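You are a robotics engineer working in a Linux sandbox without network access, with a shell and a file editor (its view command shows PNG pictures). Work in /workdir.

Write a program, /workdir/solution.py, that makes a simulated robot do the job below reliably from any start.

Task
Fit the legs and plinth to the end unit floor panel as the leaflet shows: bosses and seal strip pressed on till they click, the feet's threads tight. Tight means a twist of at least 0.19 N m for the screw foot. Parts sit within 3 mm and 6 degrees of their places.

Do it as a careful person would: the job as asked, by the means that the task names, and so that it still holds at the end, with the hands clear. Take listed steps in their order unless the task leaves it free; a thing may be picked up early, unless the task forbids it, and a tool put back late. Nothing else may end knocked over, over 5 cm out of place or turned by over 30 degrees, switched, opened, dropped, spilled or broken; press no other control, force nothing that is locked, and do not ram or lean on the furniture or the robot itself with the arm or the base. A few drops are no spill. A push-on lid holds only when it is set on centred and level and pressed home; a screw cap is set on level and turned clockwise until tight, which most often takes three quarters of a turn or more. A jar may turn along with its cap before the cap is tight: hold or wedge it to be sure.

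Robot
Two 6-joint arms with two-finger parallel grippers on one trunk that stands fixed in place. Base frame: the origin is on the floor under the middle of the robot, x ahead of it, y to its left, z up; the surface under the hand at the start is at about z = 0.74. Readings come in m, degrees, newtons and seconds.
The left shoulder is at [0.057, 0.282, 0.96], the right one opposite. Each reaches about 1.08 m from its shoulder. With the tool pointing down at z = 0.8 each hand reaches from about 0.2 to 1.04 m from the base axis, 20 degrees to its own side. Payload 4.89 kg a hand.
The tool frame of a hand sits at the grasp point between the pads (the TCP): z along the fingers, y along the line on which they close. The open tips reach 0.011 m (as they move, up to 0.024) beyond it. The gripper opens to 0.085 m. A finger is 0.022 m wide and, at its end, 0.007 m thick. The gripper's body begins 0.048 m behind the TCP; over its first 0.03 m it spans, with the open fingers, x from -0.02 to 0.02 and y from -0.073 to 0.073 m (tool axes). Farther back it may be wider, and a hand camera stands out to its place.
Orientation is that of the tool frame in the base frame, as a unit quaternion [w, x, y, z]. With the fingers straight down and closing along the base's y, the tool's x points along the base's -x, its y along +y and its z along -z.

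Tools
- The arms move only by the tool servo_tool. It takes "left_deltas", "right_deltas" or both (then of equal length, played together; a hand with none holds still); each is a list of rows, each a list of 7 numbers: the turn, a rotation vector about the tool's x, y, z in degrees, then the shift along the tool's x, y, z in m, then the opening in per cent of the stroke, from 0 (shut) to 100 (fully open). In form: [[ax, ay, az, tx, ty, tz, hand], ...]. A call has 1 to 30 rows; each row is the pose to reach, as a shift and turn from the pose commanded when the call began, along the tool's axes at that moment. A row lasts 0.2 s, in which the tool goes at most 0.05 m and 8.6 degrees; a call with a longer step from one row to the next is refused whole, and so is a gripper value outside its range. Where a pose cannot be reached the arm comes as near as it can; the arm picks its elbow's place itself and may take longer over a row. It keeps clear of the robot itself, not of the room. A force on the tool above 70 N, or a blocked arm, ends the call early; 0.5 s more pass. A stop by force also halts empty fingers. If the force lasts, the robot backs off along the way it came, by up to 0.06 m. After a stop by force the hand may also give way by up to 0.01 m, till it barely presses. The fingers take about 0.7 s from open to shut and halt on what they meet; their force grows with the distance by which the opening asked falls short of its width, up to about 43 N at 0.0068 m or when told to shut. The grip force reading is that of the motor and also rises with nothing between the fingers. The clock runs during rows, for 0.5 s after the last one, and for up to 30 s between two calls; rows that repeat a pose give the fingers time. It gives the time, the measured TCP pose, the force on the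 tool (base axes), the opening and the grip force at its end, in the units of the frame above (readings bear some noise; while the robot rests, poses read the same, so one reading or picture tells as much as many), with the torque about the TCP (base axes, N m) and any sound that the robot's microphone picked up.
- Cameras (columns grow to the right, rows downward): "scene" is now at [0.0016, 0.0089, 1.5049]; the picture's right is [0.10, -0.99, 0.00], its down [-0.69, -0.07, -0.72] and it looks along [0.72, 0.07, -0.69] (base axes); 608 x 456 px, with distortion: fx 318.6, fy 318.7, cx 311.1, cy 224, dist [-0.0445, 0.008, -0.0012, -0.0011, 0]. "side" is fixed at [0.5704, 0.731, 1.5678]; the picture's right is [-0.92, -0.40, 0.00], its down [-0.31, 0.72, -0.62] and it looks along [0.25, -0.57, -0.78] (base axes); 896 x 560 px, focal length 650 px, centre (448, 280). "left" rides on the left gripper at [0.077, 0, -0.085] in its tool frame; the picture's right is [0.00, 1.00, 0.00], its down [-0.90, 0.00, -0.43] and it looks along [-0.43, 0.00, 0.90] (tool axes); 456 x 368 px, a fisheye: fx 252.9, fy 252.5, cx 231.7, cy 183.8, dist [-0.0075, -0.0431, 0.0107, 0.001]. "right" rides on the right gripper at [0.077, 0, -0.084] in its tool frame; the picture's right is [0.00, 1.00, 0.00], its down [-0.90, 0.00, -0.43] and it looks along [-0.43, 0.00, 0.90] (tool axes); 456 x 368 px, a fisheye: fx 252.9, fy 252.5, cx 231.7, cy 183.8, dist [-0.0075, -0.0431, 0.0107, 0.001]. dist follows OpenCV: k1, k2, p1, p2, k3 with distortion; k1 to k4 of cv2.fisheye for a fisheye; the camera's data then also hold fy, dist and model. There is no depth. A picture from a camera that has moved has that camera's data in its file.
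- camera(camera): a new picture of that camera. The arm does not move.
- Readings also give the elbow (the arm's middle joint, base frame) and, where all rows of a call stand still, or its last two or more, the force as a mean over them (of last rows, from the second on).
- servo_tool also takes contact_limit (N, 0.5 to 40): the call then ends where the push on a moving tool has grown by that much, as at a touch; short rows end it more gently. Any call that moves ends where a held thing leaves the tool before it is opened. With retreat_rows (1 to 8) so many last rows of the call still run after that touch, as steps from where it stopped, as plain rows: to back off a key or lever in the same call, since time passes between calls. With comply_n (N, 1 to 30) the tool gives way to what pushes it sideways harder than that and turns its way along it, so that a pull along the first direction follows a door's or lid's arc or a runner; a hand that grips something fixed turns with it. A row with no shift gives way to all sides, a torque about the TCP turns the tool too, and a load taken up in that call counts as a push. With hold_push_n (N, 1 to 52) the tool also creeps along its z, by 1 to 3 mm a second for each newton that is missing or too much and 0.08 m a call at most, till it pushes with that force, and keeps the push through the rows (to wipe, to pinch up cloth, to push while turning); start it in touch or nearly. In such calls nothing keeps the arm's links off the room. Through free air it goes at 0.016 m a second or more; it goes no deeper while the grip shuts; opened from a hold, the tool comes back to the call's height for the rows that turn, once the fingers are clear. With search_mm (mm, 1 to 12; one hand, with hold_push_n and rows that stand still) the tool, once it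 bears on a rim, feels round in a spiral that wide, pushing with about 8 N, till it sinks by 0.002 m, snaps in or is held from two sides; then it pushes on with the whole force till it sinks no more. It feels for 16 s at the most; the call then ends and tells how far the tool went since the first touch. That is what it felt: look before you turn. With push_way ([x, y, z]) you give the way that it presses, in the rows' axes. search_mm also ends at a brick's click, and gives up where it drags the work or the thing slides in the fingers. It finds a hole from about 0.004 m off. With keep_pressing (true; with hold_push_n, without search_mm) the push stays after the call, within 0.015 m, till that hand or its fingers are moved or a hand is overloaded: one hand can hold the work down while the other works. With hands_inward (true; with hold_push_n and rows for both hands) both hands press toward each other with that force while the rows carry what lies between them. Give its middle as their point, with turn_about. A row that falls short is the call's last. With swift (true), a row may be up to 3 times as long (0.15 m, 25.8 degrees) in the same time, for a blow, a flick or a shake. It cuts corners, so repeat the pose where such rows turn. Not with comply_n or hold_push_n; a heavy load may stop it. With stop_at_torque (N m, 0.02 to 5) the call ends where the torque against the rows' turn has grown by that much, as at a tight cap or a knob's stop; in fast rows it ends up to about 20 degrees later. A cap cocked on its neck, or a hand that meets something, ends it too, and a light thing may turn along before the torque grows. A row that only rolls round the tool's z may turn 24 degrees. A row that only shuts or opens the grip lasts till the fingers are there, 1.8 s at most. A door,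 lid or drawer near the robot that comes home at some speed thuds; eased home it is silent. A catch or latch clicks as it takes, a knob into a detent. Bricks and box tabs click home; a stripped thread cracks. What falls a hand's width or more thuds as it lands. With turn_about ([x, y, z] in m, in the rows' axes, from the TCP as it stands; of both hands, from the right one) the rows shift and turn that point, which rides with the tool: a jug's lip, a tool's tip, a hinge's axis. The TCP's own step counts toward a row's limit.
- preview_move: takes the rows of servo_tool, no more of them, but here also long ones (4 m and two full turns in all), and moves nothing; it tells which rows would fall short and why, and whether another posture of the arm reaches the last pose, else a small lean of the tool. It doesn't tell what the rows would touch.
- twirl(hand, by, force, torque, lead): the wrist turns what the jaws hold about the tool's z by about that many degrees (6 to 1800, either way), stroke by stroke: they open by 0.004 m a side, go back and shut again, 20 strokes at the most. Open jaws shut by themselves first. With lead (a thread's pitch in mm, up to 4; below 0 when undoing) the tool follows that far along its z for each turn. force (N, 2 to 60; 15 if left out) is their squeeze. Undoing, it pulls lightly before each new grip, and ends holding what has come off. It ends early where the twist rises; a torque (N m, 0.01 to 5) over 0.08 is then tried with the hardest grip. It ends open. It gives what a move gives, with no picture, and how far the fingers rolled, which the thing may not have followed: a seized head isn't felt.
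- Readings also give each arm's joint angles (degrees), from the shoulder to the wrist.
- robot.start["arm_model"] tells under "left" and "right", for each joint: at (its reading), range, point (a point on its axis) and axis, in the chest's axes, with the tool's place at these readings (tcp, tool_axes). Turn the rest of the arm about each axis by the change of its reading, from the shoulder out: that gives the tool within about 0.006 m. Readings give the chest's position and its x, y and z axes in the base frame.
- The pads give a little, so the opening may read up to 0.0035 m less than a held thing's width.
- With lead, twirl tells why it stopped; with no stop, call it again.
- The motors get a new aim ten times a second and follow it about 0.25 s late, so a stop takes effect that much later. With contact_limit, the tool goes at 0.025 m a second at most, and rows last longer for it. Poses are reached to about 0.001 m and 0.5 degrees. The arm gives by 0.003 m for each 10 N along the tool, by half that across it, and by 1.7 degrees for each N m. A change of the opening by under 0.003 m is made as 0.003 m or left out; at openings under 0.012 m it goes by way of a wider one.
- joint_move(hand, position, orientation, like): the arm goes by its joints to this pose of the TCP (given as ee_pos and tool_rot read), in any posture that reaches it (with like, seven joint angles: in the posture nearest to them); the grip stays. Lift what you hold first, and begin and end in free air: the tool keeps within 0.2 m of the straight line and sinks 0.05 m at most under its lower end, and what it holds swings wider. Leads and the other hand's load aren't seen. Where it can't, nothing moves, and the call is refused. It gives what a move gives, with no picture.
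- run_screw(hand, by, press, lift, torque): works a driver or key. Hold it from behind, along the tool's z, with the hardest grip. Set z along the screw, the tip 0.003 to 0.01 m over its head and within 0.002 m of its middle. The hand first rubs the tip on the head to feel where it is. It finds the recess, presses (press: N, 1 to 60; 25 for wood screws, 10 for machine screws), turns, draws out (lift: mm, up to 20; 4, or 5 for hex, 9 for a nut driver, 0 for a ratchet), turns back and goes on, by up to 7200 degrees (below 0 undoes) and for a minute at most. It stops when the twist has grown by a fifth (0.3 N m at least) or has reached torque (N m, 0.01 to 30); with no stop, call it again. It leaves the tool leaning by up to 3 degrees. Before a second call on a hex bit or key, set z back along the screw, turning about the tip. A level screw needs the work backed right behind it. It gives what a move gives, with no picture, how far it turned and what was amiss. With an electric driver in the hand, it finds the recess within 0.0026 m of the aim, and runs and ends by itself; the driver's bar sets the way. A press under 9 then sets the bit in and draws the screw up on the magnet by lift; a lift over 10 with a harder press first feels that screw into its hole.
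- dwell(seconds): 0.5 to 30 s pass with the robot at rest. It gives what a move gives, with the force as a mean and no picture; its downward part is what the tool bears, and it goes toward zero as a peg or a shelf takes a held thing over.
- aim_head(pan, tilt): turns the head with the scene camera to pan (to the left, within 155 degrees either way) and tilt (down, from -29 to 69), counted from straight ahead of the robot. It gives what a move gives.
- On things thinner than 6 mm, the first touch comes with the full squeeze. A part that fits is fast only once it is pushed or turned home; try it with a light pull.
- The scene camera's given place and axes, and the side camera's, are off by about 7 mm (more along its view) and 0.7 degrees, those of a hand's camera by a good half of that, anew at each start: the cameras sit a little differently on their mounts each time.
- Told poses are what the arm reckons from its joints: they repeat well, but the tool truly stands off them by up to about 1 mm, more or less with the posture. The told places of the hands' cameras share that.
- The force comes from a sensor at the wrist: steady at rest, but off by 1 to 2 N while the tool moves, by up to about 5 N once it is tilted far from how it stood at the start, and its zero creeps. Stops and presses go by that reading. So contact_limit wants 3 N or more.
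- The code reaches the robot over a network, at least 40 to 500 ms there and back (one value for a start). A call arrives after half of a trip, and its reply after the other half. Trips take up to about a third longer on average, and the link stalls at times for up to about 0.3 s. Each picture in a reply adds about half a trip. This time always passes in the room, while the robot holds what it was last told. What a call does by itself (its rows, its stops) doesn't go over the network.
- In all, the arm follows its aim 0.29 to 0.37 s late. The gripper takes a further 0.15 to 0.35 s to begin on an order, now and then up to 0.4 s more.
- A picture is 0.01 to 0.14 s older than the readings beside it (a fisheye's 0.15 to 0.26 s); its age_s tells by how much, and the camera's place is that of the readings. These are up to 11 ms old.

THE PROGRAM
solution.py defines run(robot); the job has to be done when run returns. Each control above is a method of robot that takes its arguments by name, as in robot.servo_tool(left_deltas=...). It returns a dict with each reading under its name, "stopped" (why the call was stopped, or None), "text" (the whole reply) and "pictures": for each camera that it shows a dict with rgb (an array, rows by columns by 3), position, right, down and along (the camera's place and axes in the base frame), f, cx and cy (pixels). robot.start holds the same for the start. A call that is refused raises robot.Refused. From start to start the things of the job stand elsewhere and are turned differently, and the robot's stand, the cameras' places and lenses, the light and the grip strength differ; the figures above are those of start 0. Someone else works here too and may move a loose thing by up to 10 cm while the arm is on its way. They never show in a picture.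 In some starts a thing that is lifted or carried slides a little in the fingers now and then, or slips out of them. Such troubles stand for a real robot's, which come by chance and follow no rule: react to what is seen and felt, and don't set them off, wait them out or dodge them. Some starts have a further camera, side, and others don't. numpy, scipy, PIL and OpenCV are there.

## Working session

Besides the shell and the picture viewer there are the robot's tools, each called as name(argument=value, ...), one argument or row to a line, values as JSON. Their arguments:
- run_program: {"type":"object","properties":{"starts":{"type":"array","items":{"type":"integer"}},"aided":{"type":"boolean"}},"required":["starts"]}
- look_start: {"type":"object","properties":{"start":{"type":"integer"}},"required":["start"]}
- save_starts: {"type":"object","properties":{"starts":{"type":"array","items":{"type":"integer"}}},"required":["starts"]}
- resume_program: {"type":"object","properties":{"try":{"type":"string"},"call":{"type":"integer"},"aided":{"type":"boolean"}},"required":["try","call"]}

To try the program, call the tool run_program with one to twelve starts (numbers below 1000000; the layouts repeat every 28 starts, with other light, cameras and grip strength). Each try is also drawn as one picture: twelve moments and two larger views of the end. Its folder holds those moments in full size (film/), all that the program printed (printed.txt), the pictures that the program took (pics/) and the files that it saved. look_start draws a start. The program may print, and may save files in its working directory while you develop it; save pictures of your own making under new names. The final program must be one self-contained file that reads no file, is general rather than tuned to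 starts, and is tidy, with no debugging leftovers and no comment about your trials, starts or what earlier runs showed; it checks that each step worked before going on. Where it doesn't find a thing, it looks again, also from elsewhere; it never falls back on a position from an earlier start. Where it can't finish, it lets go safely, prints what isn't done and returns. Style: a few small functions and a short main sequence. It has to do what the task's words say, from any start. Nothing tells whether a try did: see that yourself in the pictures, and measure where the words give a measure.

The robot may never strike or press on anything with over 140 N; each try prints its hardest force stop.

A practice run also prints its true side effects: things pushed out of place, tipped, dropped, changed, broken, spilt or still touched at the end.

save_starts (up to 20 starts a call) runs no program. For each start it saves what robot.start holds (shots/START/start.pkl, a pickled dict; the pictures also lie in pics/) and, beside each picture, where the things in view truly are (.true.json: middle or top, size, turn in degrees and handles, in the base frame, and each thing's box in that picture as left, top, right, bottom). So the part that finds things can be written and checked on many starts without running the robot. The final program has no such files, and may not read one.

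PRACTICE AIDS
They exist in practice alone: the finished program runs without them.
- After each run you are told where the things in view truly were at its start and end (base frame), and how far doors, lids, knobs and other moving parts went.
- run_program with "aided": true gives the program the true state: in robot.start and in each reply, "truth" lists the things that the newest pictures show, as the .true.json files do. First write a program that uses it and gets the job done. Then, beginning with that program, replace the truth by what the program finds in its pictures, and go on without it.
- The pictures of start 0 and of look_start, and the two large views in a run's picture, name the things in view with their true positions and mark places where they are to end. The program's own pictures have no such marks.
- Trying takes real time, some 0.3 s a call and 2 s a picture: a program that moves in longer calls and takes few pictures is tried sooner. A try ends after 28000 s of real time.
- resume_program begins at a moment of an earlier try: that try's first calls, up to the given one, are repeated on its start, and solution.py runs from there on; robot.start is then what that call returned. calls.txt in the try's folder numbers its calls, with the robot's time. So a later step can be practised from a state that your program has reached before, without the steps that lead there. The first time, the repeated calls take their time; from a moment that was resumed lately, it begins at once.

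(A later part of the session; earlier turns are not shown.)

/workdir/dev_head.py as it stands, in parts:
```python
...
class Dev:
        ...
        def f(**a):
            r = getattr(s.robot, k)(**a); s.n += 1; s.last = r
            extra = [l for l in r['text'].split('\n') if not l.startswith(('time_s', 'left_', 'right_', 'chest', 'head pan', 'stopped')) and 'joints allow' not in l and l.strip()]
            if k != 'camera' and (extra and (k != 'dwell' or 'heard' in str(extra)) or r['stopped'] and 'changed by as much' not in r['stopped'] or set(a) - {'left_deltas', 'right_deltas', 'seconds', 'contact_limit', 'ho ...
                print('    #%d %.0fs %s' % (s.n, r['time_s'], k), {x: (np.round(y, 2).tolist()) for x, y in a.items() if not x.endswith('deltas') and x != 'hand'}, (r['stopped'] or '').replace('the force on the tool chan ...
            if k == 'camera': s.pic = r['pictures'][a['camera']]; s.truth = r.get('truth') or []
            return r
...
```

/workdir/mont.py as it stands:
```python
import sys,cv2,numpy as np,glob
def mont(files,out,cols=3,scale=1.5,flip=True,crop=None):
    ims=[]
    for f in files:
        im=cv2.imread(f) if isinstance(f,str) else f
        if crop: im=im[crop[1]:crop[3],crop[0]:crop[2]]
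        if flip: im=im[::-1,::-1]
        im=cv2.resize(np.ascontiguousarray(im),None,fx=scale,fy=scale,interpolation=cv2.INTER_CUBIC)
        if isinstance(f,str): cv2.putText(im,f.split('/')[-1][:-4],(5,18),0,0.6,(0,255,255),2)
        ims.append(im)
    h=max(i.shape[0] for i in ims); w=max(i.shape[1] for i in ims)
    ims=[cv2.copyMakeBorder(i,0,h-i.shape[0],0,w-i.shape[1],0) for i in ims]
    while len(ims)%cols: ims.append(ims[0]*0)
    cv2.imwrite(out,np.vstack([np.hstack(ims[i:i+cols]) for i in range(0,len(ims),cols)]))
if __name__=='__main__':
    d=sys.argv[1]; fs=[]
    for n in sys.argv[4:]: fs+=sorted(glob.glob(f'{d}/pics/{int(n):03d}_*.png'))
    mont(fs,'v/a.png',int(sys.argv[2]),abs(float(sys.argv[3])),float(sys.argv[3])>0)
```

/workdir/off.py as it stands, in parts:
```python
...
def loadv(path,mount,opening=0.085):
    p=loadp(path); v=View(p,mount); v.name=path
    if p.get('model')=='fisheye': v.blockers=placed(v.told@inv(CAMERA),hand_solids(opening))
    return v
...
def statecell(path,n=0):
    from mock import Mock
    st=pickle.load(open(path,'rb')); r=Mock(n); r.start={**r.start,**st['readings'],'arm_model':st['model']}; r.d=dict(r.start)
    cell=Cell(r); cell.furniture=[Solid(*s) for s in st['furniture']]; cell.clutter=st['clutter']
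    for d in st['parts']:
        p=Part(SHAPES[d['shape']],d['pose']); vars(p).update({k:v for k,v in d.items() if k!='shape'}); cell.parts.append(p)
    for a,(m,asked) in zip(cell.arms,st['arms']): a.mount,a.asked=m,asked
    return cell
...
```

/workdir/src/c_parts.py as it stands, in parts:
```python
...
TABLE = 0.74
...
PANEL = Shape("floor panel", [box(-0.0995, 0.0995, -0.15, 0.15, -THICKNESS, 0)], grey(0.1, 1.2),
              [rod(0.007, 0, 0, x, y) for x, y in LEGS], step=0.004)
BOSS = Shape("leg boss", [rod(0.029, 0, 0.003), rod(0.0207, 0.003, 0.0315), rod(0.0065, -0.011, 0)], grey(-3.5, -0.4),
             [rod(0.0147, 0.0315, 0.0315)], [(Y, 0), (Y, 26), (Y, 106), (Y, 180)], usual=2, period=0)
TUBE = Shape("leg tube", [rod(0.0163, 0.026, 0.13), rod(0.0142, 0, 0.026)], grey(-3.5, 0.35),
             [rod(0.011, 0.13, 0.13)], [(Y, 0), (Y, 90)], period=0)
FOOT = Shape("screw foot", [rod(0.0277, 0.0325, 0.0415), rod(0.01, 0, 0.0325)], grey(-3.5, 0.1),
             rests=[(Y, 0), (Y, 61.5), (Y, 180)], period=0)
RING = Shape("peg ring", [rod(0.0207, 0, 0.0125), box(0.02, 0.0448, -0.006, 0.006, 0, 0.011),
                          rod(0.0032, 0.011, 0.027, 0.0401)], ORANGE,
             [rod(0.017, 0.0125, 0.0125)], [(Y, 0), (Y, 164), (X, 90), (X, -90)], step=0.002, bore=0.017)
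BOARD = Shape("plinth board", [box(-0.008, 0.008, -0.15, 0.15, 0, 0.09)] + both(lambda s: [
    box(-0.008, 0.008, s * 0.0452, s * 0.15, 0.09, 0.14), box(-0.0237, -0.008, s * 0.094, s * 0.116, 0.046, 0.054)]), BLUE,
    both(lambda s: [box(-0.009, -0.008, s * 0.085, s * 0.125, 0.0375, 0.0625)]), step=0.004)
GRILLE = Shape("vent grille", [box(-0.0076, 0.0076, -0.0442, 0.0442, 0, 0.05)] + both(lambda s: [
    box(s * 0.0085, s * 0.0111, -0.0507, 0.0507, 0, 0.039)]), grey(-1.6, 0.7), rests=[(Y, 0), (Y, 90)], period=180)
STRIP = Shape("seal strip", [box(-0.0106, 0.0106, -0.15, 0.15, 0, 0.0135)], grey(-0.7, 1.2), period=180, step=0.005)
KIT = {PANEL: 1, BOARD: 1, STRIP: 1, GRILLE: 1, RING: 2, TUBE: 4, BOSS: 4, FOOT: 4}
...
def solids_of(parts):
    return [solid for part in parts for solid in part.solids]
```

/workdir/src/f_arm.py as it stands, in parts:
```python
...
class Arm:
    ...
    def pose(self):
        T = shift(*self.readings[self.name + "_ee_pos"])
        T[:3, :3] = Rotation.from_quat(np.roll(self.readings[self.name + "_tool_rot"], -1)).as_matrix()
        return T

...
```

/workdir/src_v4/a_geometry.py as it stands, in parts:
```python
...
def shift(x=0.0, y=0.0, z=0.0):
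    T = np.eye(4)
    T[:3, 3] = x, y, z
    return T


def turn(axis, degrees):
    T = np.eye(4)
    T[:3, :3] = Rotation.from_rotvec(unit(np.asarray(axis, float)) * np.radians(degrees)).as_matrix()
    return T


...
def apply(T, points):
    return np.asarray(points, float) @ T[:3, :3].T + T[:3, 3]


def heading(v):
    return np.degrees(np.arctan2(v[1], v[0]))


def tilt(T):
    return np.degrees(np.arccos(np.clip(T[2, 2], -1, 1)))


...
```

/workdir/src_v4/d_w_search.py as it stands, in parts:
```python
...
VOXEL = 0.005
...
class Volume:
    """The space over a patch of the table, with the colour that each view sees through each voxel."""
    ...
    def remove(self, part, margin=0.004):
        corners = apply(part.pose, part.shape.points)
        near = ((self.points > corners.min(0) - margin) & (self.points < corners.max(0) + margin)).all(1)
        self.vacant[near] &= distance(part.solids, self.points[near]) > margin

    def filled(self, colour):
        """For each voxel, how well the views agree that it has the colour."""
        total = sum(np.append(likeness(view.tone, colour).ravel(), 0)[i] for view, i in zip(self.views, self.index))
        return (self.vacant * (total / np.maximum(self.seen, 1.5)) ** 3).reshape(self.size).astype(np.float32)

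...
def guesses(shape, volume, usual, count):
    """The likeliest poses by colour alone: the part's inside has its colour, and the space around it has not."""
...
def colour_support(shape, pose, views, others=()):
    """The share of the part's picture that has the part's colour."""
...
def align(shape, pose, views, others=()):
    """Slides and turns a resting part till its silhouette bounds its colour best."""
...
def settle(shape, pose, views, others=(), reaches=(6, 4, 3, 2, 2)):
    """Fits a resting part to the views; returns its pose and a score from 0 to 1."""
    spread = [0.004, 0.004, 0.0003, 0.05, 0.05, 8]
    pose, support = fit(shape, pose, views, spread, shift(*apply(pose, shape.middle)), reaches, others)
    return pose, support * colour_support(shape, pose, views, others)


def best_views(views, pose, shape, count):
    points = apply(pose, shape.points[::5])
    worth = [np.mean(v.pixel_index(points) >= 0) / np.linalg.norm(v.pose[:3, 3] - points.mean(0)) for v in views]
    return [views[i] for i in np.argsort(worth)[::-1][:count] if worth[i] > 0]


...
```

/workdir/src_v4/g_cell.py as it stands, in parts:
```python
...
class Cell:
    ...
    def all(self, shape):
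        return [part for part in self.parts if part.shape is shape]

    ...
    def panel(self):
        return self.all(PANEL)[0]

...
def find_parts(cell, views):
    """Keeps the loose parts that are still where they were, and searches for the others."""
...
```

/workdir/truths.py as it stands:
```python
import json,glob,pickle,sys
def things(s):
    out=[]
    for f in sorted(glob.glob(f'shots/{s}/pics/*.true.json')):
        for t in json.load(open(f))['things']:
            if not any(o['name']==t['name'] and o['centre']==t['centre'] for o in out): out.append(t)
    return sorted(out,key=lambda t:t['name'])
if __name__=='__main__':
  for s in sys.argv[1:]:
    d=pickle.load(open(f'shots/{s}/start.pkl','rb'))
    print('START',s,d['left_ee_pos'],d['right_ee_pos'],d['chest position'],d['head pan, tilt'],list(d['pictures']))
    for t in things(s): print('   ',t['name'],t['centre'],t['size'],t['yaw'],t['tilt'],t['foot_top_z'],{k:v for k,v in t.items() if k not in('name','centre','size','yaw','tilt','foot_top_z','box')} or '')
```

```bash
cd /workdir; cat dev_head.py main2.py off.py show.sh kv.py t_g.py t_plan.py
```

```text
import pickle, os, time, base64
np.set_printoptions(suppress=True, precision=4, linewidth=200)
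def log(*a):
    print(*['[%s]' % ' '.join('%.1f' % v for v in x) if isinstance(x, np.ndarray) else '%.4f' % x if isinstance(x, float) else x for x in a], flush=True)
class Dev:
    def __init__(s, robot, n=0): s.robot, s.n, s.start, s.Refused, s.last = robot, n, robot.start, robot.Refused, robot.start; s.truth = robot.start.get('truth') or []
    def __getattr__(s, k):
        def f(**a):
            r = getattr(s.robot, k)(**a); s.n += 1; s.last = r
            extra = [l for l in r['text'].split('\n') if not l.startswith(('time_s', 'left_', 'right_', 'chest', 'head pan', 'stopped')) and 'joints allow' not in l and l.strip()]
            if k != 'camera' and (extra and (k != 'dwell' or 'heard' in str(extra)) or r['stopped'] and 'changed by as much' not in r['stopped'] or set(a) - {'left_deltas', 'right_deltas', 'seconds', 'contact_limit', 'hold_push_n', 'push_way'}):
                print('    #%d %.0fs %s' % (s.n, r['time_s'], k), {x: (np.round(y, 2).tolist()) for x, y in a.items() if not x.endswith('deltas') and x != 'hand'}, (r['stopped'] or '').replace('the force on the tool changed by as much as was asked; the commanded pose now lies on the row'+chr(39)+'s line, as far along as the tool got', 'TOUCH'), ' / '.join(extra)[:400], flush=True)
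            if k == 'camera': s.pic = r['pictures'][a['camera']]; s.truth = r.get('truth') or []
            return r
        return f
SHAPES = {s.name: s for s in KIT}
def save(cell, label, step=0):
    dev = cell.arms[0].robot
    st = dict(n=dev.n, step=step, parts=[{**vars(p), 'shape': p.shape.name} for p in cell.parts], furniture=[tuple(s) for s in cell.furniture], clutter=cell.clutter,
              arms=[(a.mount, a.asked) for a in cell.arms], model=dev.start['arm_model'], readings={k: v for k, v in cell.readings.items() if k not in ('pictures', 'truth')})
    pickle.dump(st, open('state_%d.pkl' % dev.n, 'wb')); print('== saved', label, 'step', step, 'call', dev.n, 't', cell.readings['time_s'], flush=True)
def restore(robot):
    if 'STATE' not in globals(): return Cell(Dev(robot)), 0
    st = pickle.loads(base64.b64decode(STATE)); dev = Dev(robot, st['n'])
    dev.start = {**st['readings'], **robot.start, 'arm_model': st['model']}
    cell = Cell(dev); cell.furniture = [Solid(*s) for s in st['furniture']]; cell.clutter = st['clutter'] or cell.clutter
    for d in st['parts']:
        p = Part(SHAPES[d['shape']], d['pose']); vars(p).update({k: v for k, v in d.items() if k != 'shape'}); cell.parts.append(p)
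    for a, (m, asked) in zip(cell.arms, st['arms']): a.mount, a.asked = m, asked
    return cell, st.get('step', 0)
def mm(T): return as_vector(T)*[1e3,1e3,1e3,1,1,1]
def truth(cell, *names):
    for t in cell.arms[0].robot.last.get('truth') or []:
        if any(n in t['name'] for n in names) and np.linalg.norm(np.array(t['centre'])[:2]-cell.panel.pose[:2,3])<0.17: print('      true', t['name'], t['centre'], 'yaw', t['yaw'], 'tilt', t['tilt'])

def keep(kind, view, **data):
    """dev: store a picture with what was believed about it"""
    global KEPT
    KEPT = globals().get('KEPT', 0) + 1
    lens = {k: v for k, v in view.lens.items() if k != 'rgb'}
    png = cv2.imencode('.png', np.asarray(view.lens['rgb'])[:, :, ::-1])[1].tobytes()
    pickle.dump(dict(kind=kind, lens=lens, png=png, mount=view.mount, blockers=[tuple(b) for b in view.blockers], **data), open('k%03d_%s.pkl' % (KEPT, kind), 'wb'))
    return KEPT
def dump(cell): return [(p.shape.name, p.pose.copy(), p.fitted) for p in cell.parts]
TRUE_NAMES = {PANEL: 'floor panel', BOSS: 'boss', TUBE: 'tube', FOOT: 'foot', RING: 'ring', BOARD: 'board', GRILLE: 'grille', STRIP: 'strip'}
def true_of(cell, shape, pose):
    """dev: true centre minus believed centre (mm), yaw error, true tilt"""
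    c = apply(pose, (shape.points.min(0) + shape.points.max(0)) / 2)
    ts = [t for t in cell.arms[0].robot.truth if TRUE_NAMES[shape] in t['name']]
    if not ts: return ''
    t = min(ts, key=lambda t: np.linalg.norm(t['centre'] - c)); d = 1000 * (t['centre'] - c)
    if np.linalg.norm(d) > 40: return '| true none'
    return '| true %s %s tilt %d/%d' % (d.round(1), 'yaw %.0f' % ((t['yaw'] + 90 - heading(pose[:3, 0]) + 90) % 180 - 90) if shape.period else '', t['tilt'], tilt(pose))
def true_leg(cell, arm, foot):
    arm.robot.camera(camera=arm.name)
    return [(t['name'][-4:], (1000 * (t['centre'] - foot.pose[:3, 3])).round(1).tolist(), t['yaw'], t['tilt']) for t in arm.robot.truth if np.linalg.norm(np.array(t['centre'])[:2] - foot.pose[:2, 3]) < 0.02]
def after(cell, part, arm):
    v = arm.look(); p, s = fit(part.shape, part.pose, [v], [.002, .002, .002, 1, 1, 4], others=cell.others(part))
    return 'k%d %.2f %s %s t=%.0f' % (keep('after', v, parts=dump(cell), index=cell.parts.index(part), pose=p), s, mm(inv(part.pose) @ p).round(1), true_of(cell, part.shape, part.pose), cell.readings['time_s'])
def run(robot):
    cell, first = restore(robot); todo = list(steps())
    try:
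        for i in range(globals().get('FIRST', first), globals().get('LAST', len(todo))):
            attempt(cell, *todo[i][1:]); save(cell, todo[i][0], i + 1)
        print("ALL DONE")
    except Trouble as trouble:
        print("GAVE UP", trouble)
    clear_hands(cell)
    for arm in cell.arms: cell.rest(arm)
import json,glob,sys
for f in sorted(glob.glob('/workdir/src/[a-z]_*.py')): exec(compile(open(f).read(),f,'exec'))
def loadp(path):
    p=json.load(open(path.replace('.png','.json'))); p['rgb']=cv2.imread(path)[:,:,::-1].copy(); return p
def loadv(path,mount,opening=0.085):
    p=loadp(path); v=View(p,mount); v.name=path
    if p.get('model')=='fisheye': v.blockers=placed(v.told@inv(CAMERA),hand_solids(opening))
    return v
def overlay(v,items,scale=2,crop=True,gam=0.7):
    im=(255*(np.asarray(v.lens['rgb'])[:,:,::-1]/255.)**gam).astype(np.uint8)
    im=cv2.resize(im,None,fx=scale,fy=scale,interpolation=cv2.INTER_CUBIC); al=[]
    for sh,T in items:
        _,uv,_=v.contour(sh,T); al.append(uv)
        for u in (uv+0.5)*scale-0.5: cv2.circle(im,(int(round(u[0])),int(round(u[1]))),1,(0,0,255),-1)
    al=np.vstack(al)
    if crop and len(al):
        lo=np.maximum((al.min(0)-12)*scale,0).astype(int); hi=((al.max(0)+12)*scale).astype(int); im=im[lo[1]:hi[1],lo[0]:hi[0]]
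    return im
from mont import mont
def shapefit(fn,par,poses,views,pspread,mounts=None,reaches=(6,4,3,2,2,2),step=0.002,fixed=(),mspread=(0.004,)*3+(0.5,)*3):
    """offline: fit shape parameters, several poses and (optionally) camera mounts"""
    names=[k for k in par if k not in fixed]; hs=list(mounts or [])
    sp=np.r_[[0.003]*len(names),np.tile(pspread,len(poses)),np.tile(mspread,len(hs))]; x=np.zeros(len(sp))
    def unpack(x):
        p=dict(par); p.update({k:par[k]+x[i] for i,k in enumerate(names)}); o=len(names)
        Ts=[shift(*T[:3,3])@nudge(x[o+6*i:o+6*i+6])@shift(*-T[:3,3])@T for i,T in enumerate(poses)]; o+=6*len(poses)
        return p,Ts,{h:mounts[h]@nudge(x[o+6*i:o+6*i+6]) for i,h in enumerate(hs)}
    for reach in reaches:
        p,Ts,Ms=unpack(x); sh=Shape(*fn(p),step=step); R=[];E=[];W=[]
        alt=[unpack(x+d) for d in np.diag(sp*1e-3)]; ash=[Shape(*fn(a[0])) for a in alt]
        for v in views:
            h=v.name.split('_')[-1][:-4]
            if h in Ms: v.mount=Ms[h]
            for j,T in enumerate(Ts):
              for k,s in enumerate(sh.drawn):
                one=Shape(sh.solids,step=step); one.drawn=[s]
                pts,uv,n=v.contour(one,T)
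                if len(pts)<2: continue
                e,c=v.edges(uv,n,reach); loc=apply(inv(s.pose),pts)/(s.half+1e-12); cols=[]
                for a,b in zip(alt,ash):
                    q=apply(a[1][j]@b.drawn[k].pose,loc*(b.drawn[k].half+1e-12))
                    cols.append(((v.pixels(apply(inv(v.told@a[2].get(h,v.mount)),q))-uv)*n).sum(1)*1e3)
                R.append(np.column_stack(cols));E.append(e);W.append(c)
        J,e,c=np.vstack(R),np.concatenate(E),np.concatenate(W); st=np.zeros(len(x))
        for width in (reach,0.5*reach,0.3*reach,0.3*reach):
            w=c**2/(1+((e-J@st)/width)**2)**2
            st=np.linalg.solve(J.T@(w[:,None]*J)+np.eye(len(x)),J.T@(w*e)-x/sp)
        x=x+st*sp
    p,Ts,Ms=unpack(x); print('med|e|',np.median(np.abs(e-J@st)).round(2),len(e),{k:round(float(v)*1000,1) for k,v in p.items()})
    for T in Ts: print('   ',np.round(T[:3,3],4),np.round(as_vector(T)[3:],2))
    for h in Ms:
        print('   mount',h,np.round(as_vector(Ms[h])*[1e3,1e3,1e3,1,1,1],2))
    for v in views:
        h=v.name.split('_')[-1][:-4]
        if h in Ms: v.mount=Ms[h]
    return Shape(*fn(p)),Ts,Ms
def multifit(mk,par,items,reaches=(5,4,3,2,2,2),fixed=()):
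    """items: (view, pose, spread(6, in pose's own frame)); shared shape parameters"""
    names=[k for k in par if k not in fixed]; n=len(names); sp=np.r_[[.002]*n,np.concatenate([i[2] for i in items])]; x=np.zeros(len(sp))
    def P(x): return {**par,**{k:par[k]+x[i] for i,k in enumerate(names)}}
    for reach in reaches:
        sh=mk(P(x)); ash=[mk(P(x+d)) for d in np.diag(sp*1e-3)[:n]]; R=[];E=[];W=[]
        for j,(vw,T0,_) in enumerate(items):
            o=n+6*j; T=T0@nudge(x[o:o+6])
            for k,s in enumerate(sh.drawn):
                keep=sh.drawn; sh.drawn=[s]; pts,uv,nr=vw.contour(sh,T); sh.drawn=keep
                if len(pts)<2: continue
                e,c=vw.edges(uv,nr,reach); loc=apply(inv(s.pose),pts)/(s.half+1e-12); J=np.zeros((len(pts),len(x)))
                for i,b in enumerate(ash): J[:,i]=((vw.project(apply(T@b.drawn[k].pose,loc*(b.drawn[k].half+1e-12)))-uv)*nr).sum(1)*1e3
                for i in range(6): J[:,o+i]=((vw.project(apply(T0@nudge(x[o:o+6]+np.eye(6)[i]*sp[o+i]*1e-3),pts))-uv)*nr).sum(1)*1e3
                R.append(J);E.append(e);W.append(c)
        J,e,c=np.vstack(R),np.concatenate(E),np.concatenate(W); st=np.zeros(len(x))
        for width in (reach,.5*reach,.3*reach,.3*reach):
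            w=c**2/(1+((e-J@st)/width)**2)**2; st=np.linalg.solve(J.T@(w[:,None]*J)+np.eye(len(x)),J.T@(w*e)-x/sp)
        x=x+st*sp
    print('med',np.median(np.abs(e-J@st)).round(2),{k:round(float(a)*1000,2) for k,a in P(x).items()})
    print((x[n:].reshape(-1,6)*[1e3,1e3,1e3,1,1,1]).round(2))
    return mk(P(x)),[it[1]@nudge(x[n+6*j:n+6*j+6]) for j,it in enumerate(items)]
import pickle
SHAPES={s.name:s for s in KIT}
def loadk(path):
    d=pickle.load(open(path,'rb')); lens=dict(d['lens'],rgb=cv2.imdecode(np.frombuffer(d['png'],np.uint8),1)[:,:,::-1].copy())
    d['view']=View(lens,d['mount'],[Solid(*b) for b in d['blockers']]); d['view'].name=path; ps=[]
    for n,T,f in d.get('parts',()): p=Part(SHAPES[n],T); p.fitted=f; ps.append(p)
    d['parts']=ps; d['part']=ps[d['index']] if 'index' in d else None
    return d
def mm(T): return (as_vector(T)*[1e3,1e3,1e3,1,1,1]).round(2)
np.set_printoptions(suppress=True, precision=4, linewidth=200)
def statecell(path,n=0):
    from mock import Mock
    st=pickle.load(open(path,'rb')); r=Mock(n); r.start={**r.start,**st['readings'],'arm_model':st['model']}; r.d=dict(r.start)
    cell=Cell(r); cell.furniture=[Solid(*s) for s in st['furniture']]; cell.clutter=st['clutter']
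    for d in st['parts']:
        p=Part(SHAPES[d['shape']],d['pose']); vars(p).update({k:v for k,v in d.items() if k!='shape'}); cell.parts.append(p)
    for a,(m,asked) in zip(cell.arms,st['arms']): a.mount,a.asked=m,asked
    return cell
def log(*a): pass
#!/bin/bash
grep -v "still there\|found True \[\]\|found False \[\]\|^  File\|^    [a-z_.]*(\|^    [a-z]* = \|^    ~\|^  width\|^   aim \[-\?0.0 -\?0.0" runs/$1/printed.txt | sed 's/  */ /g; s/np.float64//g; s/-0\.0\([] ]\)/0\1/g; s/\([[ ]\)0\.0\([] ]\)/\10\2/g; s/\([[ ]\)0\.0\([] ]\)/\10\2/g' | cut -c1-${2:-170}
from off import *
ims=[]
for f in sys.argv[1:]:
    d=loadk(glob.glob('runs/%s/k%03d_*.pkl'%(f.split(':')[0],int(f.split(':')[1])))[0]); sh=d['part'].shape if d['part'] else BOARD if d['kind']=='board' else PANEL
    ims.append(overlay(d['view'],[(sh,d['pose'])],scale=1.5,crop=False))
while len(ims)%2: ims.append(ims[0]*0)
cv2.imwrite('v/a.png',np.vstack([np.hstack(ims[i:i+2]) for i in range(0,len(ims),2)]))
from off import *
run,n='028_start44',77
cell=statecell('runs/%s/state_%d.pkl'%(run,n)); mounts={a.name:a.mount for a in cell.arms}
views=[loadv(f,mounts[f.split('_')[-1][:-4]]) for f in sorted(glob.glob('runs/%s/pics/0*_[lr]*t.png'%run)) if 0<int(f.split('/')[-1][:3])<=46]
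T=shift(1.001,0.314,TABLE)@turn(Z,179); vs=best_views(views,T,GRILLE,4); print(len(views),[v.name for v in vs])
print(settle(GRILLE,T,vs),fit(GRILLE,T,vs,[.004,.004,.0003,.05,.05,8])[1],colour_support(GRILLE,T,vs))
ims=[]
for v in vs:
    i=v.pixel_index(apply(T,GRILLE.inside)); t=v.tone.reshape(-1,3)[i[i>=0]]; print(np.percentile(t,(10,50,90),axis=0).round(2).tolist())
    im=overlay(v,[(GRILLE,T)],scale=4,crop=False); c=(v.project(apply(T,[GRILLE.middle]))[0]*4).astype(int); ims.append(np.pad(im,((220,220),(220,220),(0,0)))[c[1]:c[1]+440,c[0]:c[0]+440])
cv2.imwrite('v/a.png',np.hstack(ims))
for k in (47,49):
    d=loadk(glob.glob('runs/028_start50/k%03d*'%k)[0]); v=d['view']; i=v.pixel_index(apply(d['pose'],GRILLE.inside)); t=v.tone.reshape(-1,3)[i[i>=0]]; print(np.percentile(t,(10,50,90),axis=0).round(2).tolist(),colour_support(GRILLE,d['pose'],[v]))
from off import *
from mock import Mock
import time
NAMES={'end unit floor panel':PANEL,'leg boss':BOSS,'leg tube':TUBE,'screw foot':FOOT,'plinth peg ring':RING,'notched plinth board':BOARD,'plinth vent grille':GRILLE}
def truecell(n,rng=None):
    r=Mock(n); cell=Cell(r); rng=rng or np.random.default_rng(n)
    for t in r.start['truth']:
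        sh=NAMES[t['name']]; R=turn(Z,t['yaw']+90)@turn(Y,t['tilt']); c=(sh.points.min(0)+sh.points.max(0))/2
        cell.parts.append(Part(sh,shift(*t['centre'])@R@shift(*-c)))
    cell.parts.append(Part(STRIP,shift(cell.panel.pose[0,3]-0.155,cell.panel.pose[1,3],TABLE)))
    B=cell.all(BOARD)[0].pose; cell.furniture=furniture(B)
    cell.parts.append(Part(FOOT,shift(0.906,B[1,3]-0.247,TABLE)))
    if any(overlap(cell.parts[-1],p) for p in cell.parts[:-1]): cell.parts[-1].pose=shift(0.965,B[1,3]-0.13,TABLE)
    return cell
def lean(m): return round(np.degrees(np.arctan2(m.grip.pose[:3,2]@unit(np.cross(m.grip.pose[:3,1],-Z)),-m.grip.pose[2,2])))
def fmt(m): return f'{m.arm.name[0]}{lean(m)}:{m.cost:.1f}' if m else 'XXX'
def both_ways(cell,p,s):
    m=fitting_move(cell,p,s); o=p.shape.name.split()[-1]+' '+fmt(m)
    if not m or m.cost>5:
        m=stopover_move(cell,p,s,m.cost-1 if m else 20); o+=' park '+fmt(m)
        if m:
            o+=' tip%.0f x%.0f'%(tilt(m.start),1000*(inv(cell.panel.pose)@m.goal)[0,3]); p.pose=m.goal; o+=' then '+fmt(fitting_move(cell,p,s))
    return o
if __name__=='__main__':
  for n in map(int,sys.argv[1:]):
    cell=truecell(n); out=[]; t0=time.time(); P=cell.panel.pose
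    for sh in ORDER:
        if sh is TUBE:
            for x in (STRIP,GRILLE): out.append(both_ways(cell,cell.all(x)[0],seats(x)[0]))
        if sh is BOARD: out.append(both_ways(cell,cell.board,seats(sh)[0]))
        o=[]
        for s in seats(sh):
            best=None
            for p in [p for p in cell.all(sh) if not p.fitted]: best=fitting_move(cell,p,s,limit=best.cost if best else 20) or best
            p=best.part if best else p; p.pose=P@s; p.fitted=True; o.append(fmt(best))
        out.append(sh.name.split()[-1]+' '+' '.join(o))
    print(n,' | '.join(out),round(time.time()-t0),flush=True)
```

```bash
cd /workdir; export OMP_NUM_THREADS=1; cp -r src src_v5; ls runs/028_start44/pics | head -80 | tr '\n' ' '; echo; cat t_survey.py; cat mock.py; ./show.sh 028_start44 200 | head -60
```

```text
000_left.json 000_left.png 000_right.json 000_right.png 000_scene.json 000_scene.png 000_side.json 000_side.png 005_right.json 005_right.png 010_left.json 010_left.png 014_left.json 014_left.png 017_left.json 017_left.png 022_left.json 022_left.png 025_left.json 025_left.png 029_left.json 029_left.png 034_right.json 034_right.png 038_right.json 038_right.png 042_right.json 042_right.png 046_right.json 046_right.png 050_right.json 050_right.png 054_right.json 054_right.png 059_left.json 059_left.png 062_left.json 062_left.png 066_left.json 066_left.png 070_left.json 070_left.png 073_left.json 073_left.png 077_left.json 077_left.png 082_right.json 082_right.png 085_right.json 085_right.png 089_right.json 089_right.png 092_right.json 092_right.png 096_right.json 096_right.png 101_left.json 101_left.png 109_left.json 109_left.png 119_left.json 119_left.png 123_left.json 123_left.png 131_left.json 131_left.png 141_left.json 141_left.png 146_right.json 146_right.png 150_left.json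 150_left.png 154_left.json 154_left.png 157_left.json 157_left.png 160_left.json 160_left.png 164_left.json 164_left.png 
from off import *
from truths import things
import time
NAMES={'end unit floor panel':PANEL,'leg boss':BOSS,'leg tube':TUBE,'screw foot':FOOT,'plinth peg ring':RING,'notched plinth board':BOARD,'plinth vent grille':GRILLE}
def report(parts,st):
    T=things(st)
    for sh in KIT:
        out=[]
        for q in parts:
            if q.shape is not sh: continue
            p=q.pose; m=apply(p,(sh.points.min(0)+sh.points.max(0))/2); tr=sorted([(np.linalg.norm(np.array(t['centre'])[:2]-m[:2]),t['yaw'],t['tilt']) for t in T if NAMES[t['name']] is sh] or [(1,0,0)])[0]
            out.append(f'{q.score:.2f} '+(f'e{tr[0]*1000:.1f}'+(f' y{wrap(heading(p[:3,0])-tr[1]-90):.0f}' if sh.period else f' t{tilt(p):.0f}/{tr[2]}' if tr[2] or tilt(p)>3 else '') if tr[0]<.03 else f'({m[0]:.3f},{m[1]:.3f})'))
        print('  ',sh.name,' | '.join(out),'MISSING' if len(out)<KIT[sh] else '')
if __name__=='__main__':
  for d in sys.argv[1:]:
    st=int(d.split('start')[1])%28; t0=time.time()
    V={h:[loadv(f,np.eye(4)) for f in sorted(glob.glob(d+f'/pics/*_{h}.png'))[1:6]] for h in('left','right')}
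    vol=Volume(V['left'][:1]+V['right'][:1],(0.6,-0.3),(1.0,0.4))
    parts=discover(vol,{PANEL:1},[]); print(d)
    for h in V:
        M,P,s=calibrate(V[h],parts[0].pose); print(h,(as_vector(M)*[1e3,1e3,1e3,1,1,1]).round(2),as_vector(P).round(4),round(s,2))
        for v in V[h]: v.mount=M
    parts[0].pose=settle(PANEL,P,V['left']+V['right'])[0]
    vol=Volume(V['left']+V['right'],(0.595,P[1,3]-0.5),(1.03,P[1,3]+0.44))
    for g in ([BOARD],[TUBE,FOOT,BOSS,RING],[STRIP,GRILLE]): parts+=discover(vol,{s:KIT[s] for s in g},parts)
    report(parts,st); print(round(time.time()-t0,1))
import pickle,numpy as np
from scipy.spatial.transform import Rotation as Rot
from truths import things
class Mock:
    class Refused(Exception): pass
    def __init__(s,n):
        s.start=pickle.load(open(f'/workdir/shots/{n}/start.pkl','rb')); s.start['truth']=things(n); s.d=dict(s.start); s.calls=0
    def servo_tool(s,**k):
        s.calls+=1
        for h in('left','right'):
            rows=k.get(h+'_deltas')
            if rows is None: continue
            assert 1<=len(rows)<=30
            r=np.array([[0]*7]+rows); R=Rot.from_rotvec(r[:,:3],degrees=True)
            assert np.linalg.norm(np.diff(r[:,3:6],axis=0),axis=1).max()<=0.05,np.linalg.norm(np.diff(r[:,3:6],axis=0),axis=1).max()
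            assert np.degrees((R[:-1].inv()*R[1:]).magnitude()).max()<=8.6,np.degrees((R[:-1].inv()*R[1:]).magnitude()).max()
            R0=Rot.from_quat(np.roll(s.d[h+'_tool_rot'],-1))
            s.d[h+'_ee_pos']=list(np.array(s.d[h+'_ee_pos'])+R0.apply(r[-1,3:6])); s.d[h+'_tool_rot']=list(np.roll((R0*R[-1]).as_quat(),1))
            s.d[h+'_gripper_width']=r[-1,6]*0.00085; s.d['time_s']=round(s.d['time_s']+0.2*len(rows)+0.8,1)
        return dict(s.d)
    def camera(s,camera): return dict(s.d)
 found True [('plinth board', (0.5), [0.982, -0.05, 0.746], 0)]
 found True [('leg tube', (0.82), [0.624, 0.316, 0.74], 0), ('screw foot', (0.8), [0.788, -0.151, 0.74], 0), ('leg tube', (0.78), [0.644, 0.42, 0.74], 0), ('screw foot', (0.78), [0.689, -0.148, 0.74],
 found True [('seal strip', (0.86), [0.661, 0.077, 0.74], 0)]
 found False [('leg boss', (0.71), [0.854, 0.367, 0.758], 0)]
 found False [('vent grille', (0.38), [0.705, 0.17, 0.769], 90)]
== saved find the parts step 1 call 77 t 160.2
k1 reach leg boss left cost 0.1 lean 0 score 0.70 moved [0.4 0 0.1 0 0 0] at [854.7 366.7 758.4] | true [-0.7 0.3 -0.7] tilt 0/0
 k2 held 0.70 [0.2 -0.1 0 0 -0.9 0] | true [-1.3 0.3 -0.4] tilt 0/0
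 k3 assembly 0.98 [0.4 0.2 0.4 0 0 0] | true [-0.3 0.4 -0.8] yaw 0 tilt 0/0
 touch [0.2 -0.3 1.2] [0.5 0.4 1.1]
 #92 206s servo_tool {'hold_push_n': 30, 'push_way': [-0.01, -0.0, 1.0]} heard: snap
 home 0 True [0.3 0.1 -2.4] [-5.5 1.9 27.6]
 after k4 0.83 [-1.3 -0.3 1.1 0. -0.5 -0. ] | true [-0.6 0.6 -0.1] tilt 0/0 t=213
== saved fit leg boss 1 step 2 call 97 t 212.7
k5 reach leg boss left cost 0.2 lean 9 score 0.63 moved [0 -0.1 0.1 0 0 0] at [936.2 282.7 758.7] | true [-0.2 0.3 -1. ] tilt 0/0
 k6 held 0.75 [-0.3 -0.4 0 0.1 -0.9 0] | true [-0.4 0.5 0. ] tilt 0/0
 k7 assembly 0.92 [0.1 -0.5 -0.2 0 0 0.1] | true [-0.4 0.9 -0.6] yaw 0 tilt 0/0
 touch [0.4 0.2 1.5] [-0.5 -0.3 1.5]
 #111 238s servo_tool {'hold_push_n': 30, 'push_way': [0.16, -0.01, 0.99]} heard: snap
 home 0 True [-0.5 -0.2 -1.2] [-13.7 6.0 30.3]
 after k8 0.83 [-1.1 0.1 1.3 -0. -0.3 -0. ] | true [-0.4 1.1 0.2] tilt 0/0 t=244
== saved fit leg boss 2 step 3 call 116 t 244.0
Trouble: no leg boss was found that a hand can bring to its place
 found False [('vent grille', (0.36), [1.023, 0.386, 0.758], 0)]
k9 reach leg boss left cost 0.1 lean 0 score 0.74 moved [-0.1 0.1 0 0 0 0] at [854.0 282.7 758.8] | true [ 0. 0.3 -1.1] tilt 0/0
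 k10 held 0.75 [-0.5 -0.5 0 -0.3 -0.5 0] | true [-0.4 0.7 -0.1] tilt 1/0
 k11 assembly 0.88 [0.3 -0.1 0.4 0 0 0.1] | true [-0.2 0.8 -0.9] yaw 0 tilt 0/0
 touch [0.3 -0.2 8.9] [-0.3 -0.7 -0.7]
 touch [0 -0.2 1.4] [-0.1 -0.7 1.7]
 #172 374s servo_tool {'hold_push_n': 30, 'push_way': [-0.01, 0.01, 1.0]} heard: snap
 home 0 True [0.2 -0.1 -1.3] [-8.9 2.0 30.0]
 after k12 0.82 [-0.9 -0.1 0.9 0. -0.5 -0. ] | true [-1.1 0.6 -0.1] tilt 0/0 t=381
== saved fit leg boss 3 step 4 call 177 t 380.7
k13 reach leg boss left cost 6.6 lean 25 score 0.63 moved [0.2 1.9 0.1 0 0 -1.3] at [953.9 425.9 753.1] | true [-0.1 -1.4 -0.3] tilt 26/25
 k14 held 0.62 [-0.3 0 0 0.2 2.8 -0.2] | true [-0. -0.1 -1. ] tilt 0/2
 k15 assembly 0.78 [-0.4 0 0.7 0 -0.1 -0.1] | true [ 0.2 0.9 -1.6] yaw 0 tilt 0/0
 touch [-0.2 0.3 8.0] [-0.1 -0.2 -2.2]
 touch [0 0.2 2.0] [0.1 -0.3 1.4]
 #193 414s servo_tool {'hold_push_n': 30, 'push_way': [0.8, -0.0, 0.6]} heard: snap
 home 0 True [1.2 -0.4 -2.2] [-0.4 0.6 28.7]
 after k16 0.63 [-2.5 0.1 -0.9 -0.4 -0.5 -0. ] | true [ 0.4 0.5 -0.8] tilt 0/0 t=420
== saved fit leg boss 4 step 5 call 198 t 420.1
== saved lay the seal strip ready step 6 call 198 t 420.1
== saved lay the vent grille ready step 7 call 198 t 420.1
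k17 reach leg tube left cost 0 lean 0 score 0.72 moved [0 -0.1 0 0 0 0] at [624.0 315.7 740.2] | true [ 0. 0.3 -0.2] tilt 0/0
 k18 held 0.85 [-0.2 -0.1 0 0.2 -0.1 0] | true [0.2 0.8 0.1] tilt 1/0
 k19 assembly 0.83 [0 0.2 -0.8 0 0 0.2] | true [ 0.2 0.7 -0.8] yaw 0 tilt 0/0
 touch [0 -0.4 -0.2] [-1.0 -0.8 1.4]
 home 0 False [0.4 0 -0.2] [-2.7 -0.4 15.2]
 after k20 0.83 [-0.7 -0.5 0.3 -0.1 0.2 0. ] | true [-0.5 -0.2 -0.9] tilt 0/0 t=454
== saved fit leg tube 1 step 8 call 217 t 454.1
k21 reach leg tube left cost 0.2 lean 9 score 0.74 moved [0.1 0.2 0 0 0 0] at [644.4 419.9 740.5] | true [-0.4 0.1 -0.5] tilt 0/0
 k22 held 0.83 [-0.3 0 0 -0.1 -0.2 0] | true [ 0. 0.7 -0.3] tilt 0/0
 k23 assembly 0.83 [-0.2 0 0.2 0 0 0] | true [ 0.3 0.6 -1. ] yaw 0 tilt 0/0
 touch [0.6 0 -0.1] [-1.1 -0.5 0.2]
 home 0 False [0.3 -0.1 -0.2] [-2.3 0.2 14.3]
 after k24 0.82 [-0.3 0. -0.2 -0. 0.3 0. ] | true [ 0.1 0.8 -0.9] tilt 0/0 t=489
== saved fit leg tube 2 step 9 call 236 t 488.7
k25 reach leg tube left cost 0.1 lean 0 score 0.73 moved [0 0.3 0.1 0 0 0] at [746.9 420.8 740.3] | true [ 0.1 0.2 -0.3] tilt 0/0
 k26 held 0.84 [-0.5 -0.3 0 -0.3 0.1 0] | true [-0.6 0.8 -0.6] tilt 1/0
```

```bash
cd /workdir; export OMP_NUM_THREADS=1; ls runs; cat truths.py; cat > t_find.py <<'EOF'
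from off import *
from truths import things
import time,re
NAMES={'end unit floor panel':PANEL,'leg boss':BOSS,'leg tube':TUBE,'screw foot':FOOT,'plinth peg ring':RING,'notched plinth board':BOARD,'plinth vent grille':GRILLE}
def report(parts,st):
    T=things(st)
    for sh in KIT:
        out=[]
        for q in parts:
            if q.shape is not sh: continue
            p=q.pose; m=apply(p,(sh.points.min(0)+sh.points.max(0))/2); tr=sorted([(np.linalg.norm(np.array(t['centre'])[:2]-m[:2]),t['yaw'],t['tilt']) for t in T if NAMES[t['name']] is sh] or [(1,0,0)])[0]
            out.append(f'{getattr(q,"score",0):.2f} '+(f'e{tr[0]*1000:.0f}'+(f' y{(heading(p[:3,0])-tr[1]-90+90)%180-90:.0f}' if sh.period else f' t{tilt(p):.0f}/{tr[2]}' if tr[2] or tilt(p)>3 else '') if tr[0]<.03 else f'({m[0]:.3f},{m[1]:.3f})'))
        print('  ',sh.name.split()[-1],' | '.join(out),'MISSING' if len(out)<KIT[sh] else '',end=';')
    print()
def survey_views(run):
    sf=sorted(glob.glob('runs/%s/state_*.pkl'%run),key=lambda f:int(re.findall(r'(\d+)\.pkl',f)[0]))[0]
    cell=statecell(sf); mounts={a.name:a.mount for a in cell.arms}
    fs=[f for f in sorted(glob.glob('runs/%s/pics/*_[lr]*t.png'%run),key=lambda f:int(f.split('/')[-1].split('_')[0])) if int(f.split('/')[-1].split('_')[0])>0][:12]
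    return cell,[loadv(f,mounts[f.split('_')[-1][:-4]]) for f in fs]
if __name__=='__main__':
  for run in sys.argv[1:]:
    cell,views=survey_views(run); cell.parts=cell.parts[:1]; t0=time.time()
    find_parts(cell,views); print(run,round(time.time()-t0),end=' '); report(cell.parts,int(run.split('start')[1])%28)
EOF
python3 t_find.py 026_start0 026_start8 028_start44 028_start50
```

```text
002_start3
004_start0
005_start2
006_start1
006_start15
006_start23
006_start7
007_start2
008_start2
009_start2
010_start2
011_start2
012_start2
013_start2
014_start2
015_start2
016_start2
017_start2
018_start2
019_start2
020_start2
021_start2
022_start2
023_start2
024_start2
025_start2
026_start0
026_start8
027_start8
028_start44
028_start50
import json,glob,pickle,sys
def things(s):
    out=[]
    for f in sorted(glob.glob(f'shots/{s}/pics/*.true.json')):
        for t in json.load(open(f))['things']:
            if not any(o['name']==t['name'] and o['centre']==t['centre'] for o in out): out.append(t)
    return sorted(out,key=lambda t:t['name'])
if __name__=='__main__':
  for s in sys.argv[1:]:
    d=pickle.load(open(f'shots/{s}/start.pkl','rb'))
    print('START',s,d['left_ee_pos'],d['right_ee_pos'],d['chest position'],d['head pan, tilt'],list(d['pictures']))
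    for t in things(s): print('   ',t['name'],t['centre'],t['size'],t['yaw'],t['tilt'],t['foot_top_z'],{k:v for k,v in t.items() if k not in('name','centre','size','yaw','tilt','foot_top_z','box')} or '')
026_start0 21    panel 0.51 e0 y1 ;   board 0.55 e1 y0 ;   strip 0.76 (0.643,0.094) ;   grille 0.64 e1 y0 ;   ring 0.65 e1 y-0 | 0.56 e0 y0 ;   tube 0.80 e1 | 0.71 e1 | 0.71 e1 | 0.70 e1 ;   boss 0.74 e1 | 0.71 e1 | 0.71 e1 | 0.66 e1 ;   foot 0.86 e0 | 0.80 e1 | 0.79 e1 | 0.73 (0.906,-0.247) ;
026_start8 20    panel 0.51 e2 y-0 ;   board 0.61 e1 y-0 ;   strip 0.75 (0.643,0.145) ;   grille 0.72 e1 y-0 ;   ring 0.72 e2 y0 | 0.71 e1 y0 ;   tube 0.81 e1 | 0.79 e1 | 0.74 e1 | 0.69 e1 ;   boss 0.75 e1 | 0.75 e1 | 0.74 e1 | 0.71 e1 ;   foot 0.85 e2 | 0.77 e1 | 0.74 e1 | 0.72 (0.905,-0.197) ;
028_start44 32    panel 0.53 e1 y-0 ;   board 0.51 e0 y0 ;   strip 0.80 (0.661,0.077) ;   grille  MISSING;   ring 0.64 e0 y1 | 0.59 e1 y-0 ;   tube 0.81 e0 | 0.77 e0 | 0.77 e0 | 0.75 e0 ;   boss 0.73 e0 | 0.70 e0 | 0.67 e1 t26/26 | 0.71 e0 ;   foot 0.78 e0 | 0.77 e0 | 0.70 e0 | 0.65 (0.906,-0.297) ;
028_start50 27    panel 0.43 e1 y0 ;   board 0.51 e1 y0 ;   strip 0.72 (0.659,0.059) ;   grille 0.60 e1 y-0 ;   ring 0.60 e1 y0 | 0.60 e1 y-0 ;   tube 0.77 e1 | 0.76 e1 | 0.74 e1 | 0.72 e1 ;   boss 0.74 e1 | 0.72 e1 | 0.70 e1 | 0.70 e1 ;   foot 0.80 e1 | 0.78 (0.699,-0.340) | 0.73 e1 | 0.67 e2 ;
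```

```bash
cd /workdir; export OMP_NUM_THREADS=1; sed -i 's/grey(-1.6, 0.7), rests=\[(Y, 0), (Y, 90)\], period=180)/grey(-1.6, 1.2), rests=[(Y, 0), (Y, 90)], period=180)/' src/c_parts.py; cat > t_g2.py <<'EOF'
from t_find import *
for run in sys.argv[1:]:
    cell,views=survey_views(run); st=int(run.split('start')[1])%28
    t=[t for t in things(st) if 'grille' in t['name']][0]; print(run,t['centre'],t['yaw'])
    known=[p for p in cell.parts if p.shape is not GRILLE]
    y=cell.panel.pose[1,3]; vol=Volume(views,(0.595,y-0.5),(1.05,y+0.44))
    for p in known: vol.remove(p)
    f=vol.filled(GRILLE.colour); T=shift(*t['centre'][:2],TABLE)@turn(Z,t['yaw']+90)
    def val(P):
        c=np.round((P-vol.origin)/VOXEL).astype(int); c=c[(c>=0).all(1)&(c<f.shape).all(1)]; return f[tuple(c.T)].mean(), vol.seen.reshape(f.shape)[tuple(c.T)].mean()
    print(' inside',val(apply(T,GRILLE.inside)),'around',val(apply(T,GRILLE.around)))
    for g in guesses(GRILLE,vol,True,12):
        vs=best_views(views,g,GRILLE,4); o=solids_of(known)
        p,s=settle(GRILLE,align(GRILLE,g,vs,o),vs,o)
        print('  ',g[:3,3].round(3),round(heading(g[:3,0])),'col %.2f'%colour_support(GRILLE,g,vs,o),'->',p[:3,3].round(3),round(heading(p[:3,0])),'%.2f'%s)
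EOF
python3 t_g2.py 028_start44 028_start50
```

```text
028_start44 [1.001, 0.314, 0.765] 89.0
 inside (np.float32(0.7615868), np.float32(7.2555556)) around (np.float32(0.5185388), np.float32(7.25))
   [1.04  0.244 0.74 ] 0 col 1.00 -> [1.042 0.234 0.74 ] 2 0.30
   [1.04  0.234 0.74 ] 165 col 0.99 -> [1.045 0.24  0.74 ] 174 0.30
   [1.04  0.274 0.74 ] 0 col 0.99 -> [1.04  0.269 0.74 ] 0 0.35
   [1.04  0.264 0.74 ] 165 col 0.97 -> [1.044 0.255 0.74 ] -178 0.35
   [ 0.94  -0.421  0.74 ] 90 col 0.99 -> [ 0.942 -0.414  0.74 ] 84 0.28
   [ 0.935 -0.411  0.74 ] 120 col 0.99 -> [ 0.941 -0.401  0.74 ] 104 0.29
   [1.04  0.394 0.74 ] 0 col 0.92 -> [1.044 0.39  0.74 ] 1 0.35
   [1.04  0.399 0.74 ] 165 col 0.93 -> [1.041 0.39  0.74 ] 174 0.34
   [ 0.99  -0.421  0.74 ] 90 col 0.99 -> [ 0.974 -0.414  0.74 ] 111 0.28
   [ 1.    -0.411  0.74 ] 60 col 0.99 -> [ 1.   -0.41  0.74] 60 0.33
   [1.04  0.449 0.74 ] 0 col 0.84 -> [1.04  0.455 0.74 ] 7 0.24
   [1.04  0.439 0.74 ] 165 col 0.81 -> [1.044 0.441 0.74 ] -179 0.23
   [ 1.025 -0.316  0.74 ] 30 col 0.92 -> [ 1.031 -0.326  0.74 ] 18 0.27
   [ 1.035 -0.326  0.74 ] 0 col 0.95 -> [ 1.034 -0.322  0.74 ] 0 0.35
   [1.005 0.489 0.74 ] 90 col 0.79 -> [1.008 0.487 0.74 ] 90 0.27
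   [1.015 0.484 0.74 ] 120 col 0.75 -> [1.003 0.476 0.74 ] 123 0.26
   [ 1.035 -0.341  0.74 ] 15 col 0.94 -> [ 1.034 -0.341  0.74 ] -1 0.39
   [ 1.03  -0.331  0.74 ] 45 col 0.92 -> [ 1.039 -0.329  0.74 ] 32 0.28
   [ 0.595 -0.201  0.74 ] 0 col 0.85 -> [ 0.591 -0.203  0.74 ] 0 0.30
   [ 0.595 -0.196  0.74 ] 165 col 0.76 -> [ 0.59  -0.198  0.74 ] -180 0.30
   [ 0.595 -0.256  0.74 ] 0 col 0.87 -> [ 0.59  -0.263  0.74 ] 0 0.28
   [ 0.595 -0.256  0.74 ] 165 col 0.81 -> [ 0.59  -0.263  0.74 ] -180 0.28
   [1.045 0.324 0.74 ] 0 col 0.89 -> [1.039 0.33  0.74 ] 2 0.37
   [1.04  0.319 0.74 ] 165 col 0.88 -> [1.032 0.31  0.74 ] 164 0.44
028_start50 [0.97, 0.169, 0.765] 91.0
 inside (np.float32(0.985053), np.float32(8.633333)) around (np.float32(0.4265155), np.float32(8.1875))
   [1.04  0.257 0.74 ] 0 col 0.99 -> [1.044 0.255 0.74 ] 1 0.27
   [1.04  0.257 0.74 ] 165 col 0.97 -> [1.044 0.254 0.74 ] 179 0.26
   [0.97  0.162 0.74 ] 0 col 0.99 -> [0.969 0.169 0.74 ] 1 0.60
   [0.97  0.162 0.74 ] 165 col 0.94 -> [0.969 0.169 0.74 ] 180 0.59
   [1.04  0.282 0.74 ] 0 col 0.96 -> [1.044 0.289 0.74 ] 0 0.32
   [1.04  0.277 0.74 ] 165 col 0.94 -> [1.045 0.277 0.74 ] 178 0.29
   [1.04  0.402 0.74 ] 0 col 0.93 -> [1.047 0.397 0.74 ] 0 0.35
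   [1.04  0.402 0.74 ] 165 col 0.92 -> [1.046 0.397 0.74 ] 179 0.34
   [ 0.94  -0.413  0.74 ] 90 col 0.99 -> [ 0.942 -0.402  0.74 ] 91 0.39
   [ 0.93  -0.403  0.74 ] 120 col 0.97 -> [ 0.935 -0.411  0.74 ] 113 0.32
   [1.04  0.452 0.74 ] 0 col 0.86 -> [1.047 0.446 0.74 ] 1 0.26
   [1.04  0.447 0.74 ] 165 col 0.82 -> [1.048 0.436 0.74 ] 179 0.25
   [ 0.975 -0.413  0.74 ] 90 col 1.00 -> [ 0.978 -0.404  0.74 ] 86 0.36
   [ 0.985 -0.403  0.74 ] 60 col 0.98 -> [ 0.983 -0.406  0.74 ] 62 0.33
   [1.04  0.357 0.74 ] 0 col 0.88 -> [1.045 0.367 0.74 ] -3 0.35
   [1.035 0.367 0.74 ] 165 col 0.89 -> [1.046 0.366 0.74 ] 177 0.36
   [ 0.595 -0.203  0.74 ] 0 col 0.92 -> [ 0.592 -0.2    0.74 ] 0 0.30
   [ 0.595 -0.213  0.74 ] 165 col 0.84 -> [ 0.592 -0.216  0.74 ] -180 0.29
   [ 0.595 -0.243  0.74 ] 0 col 0.92 -> [ 0.592 -0.241  0.74 ] 0 0.29
   [ 0.595 -0.253  0.74 ] 165 col 0.85 -> [ 0.592 -0.257  0.74 ] 180 0.29
   [ 1.04  -0.338  0.74 ] 0 col 0.97 -> [ 1.034 -0.341  0.74 ] 0 0.38
   [ 1.03  -0.328  0.74 ] 30 col 0.94 -> [ 1.03 -0.34  0.74] 16 0.31
   [ 1.025 -0.313  0.74 ] 30 col 0.93 -> [ 1.03  -0.328  0.74 ] 11 0.28
   [ 1.035 -0.323  0.74 ] 0 col 0.98 -> [ 1.034 -0.314  0.74 ] 0 0.36
```

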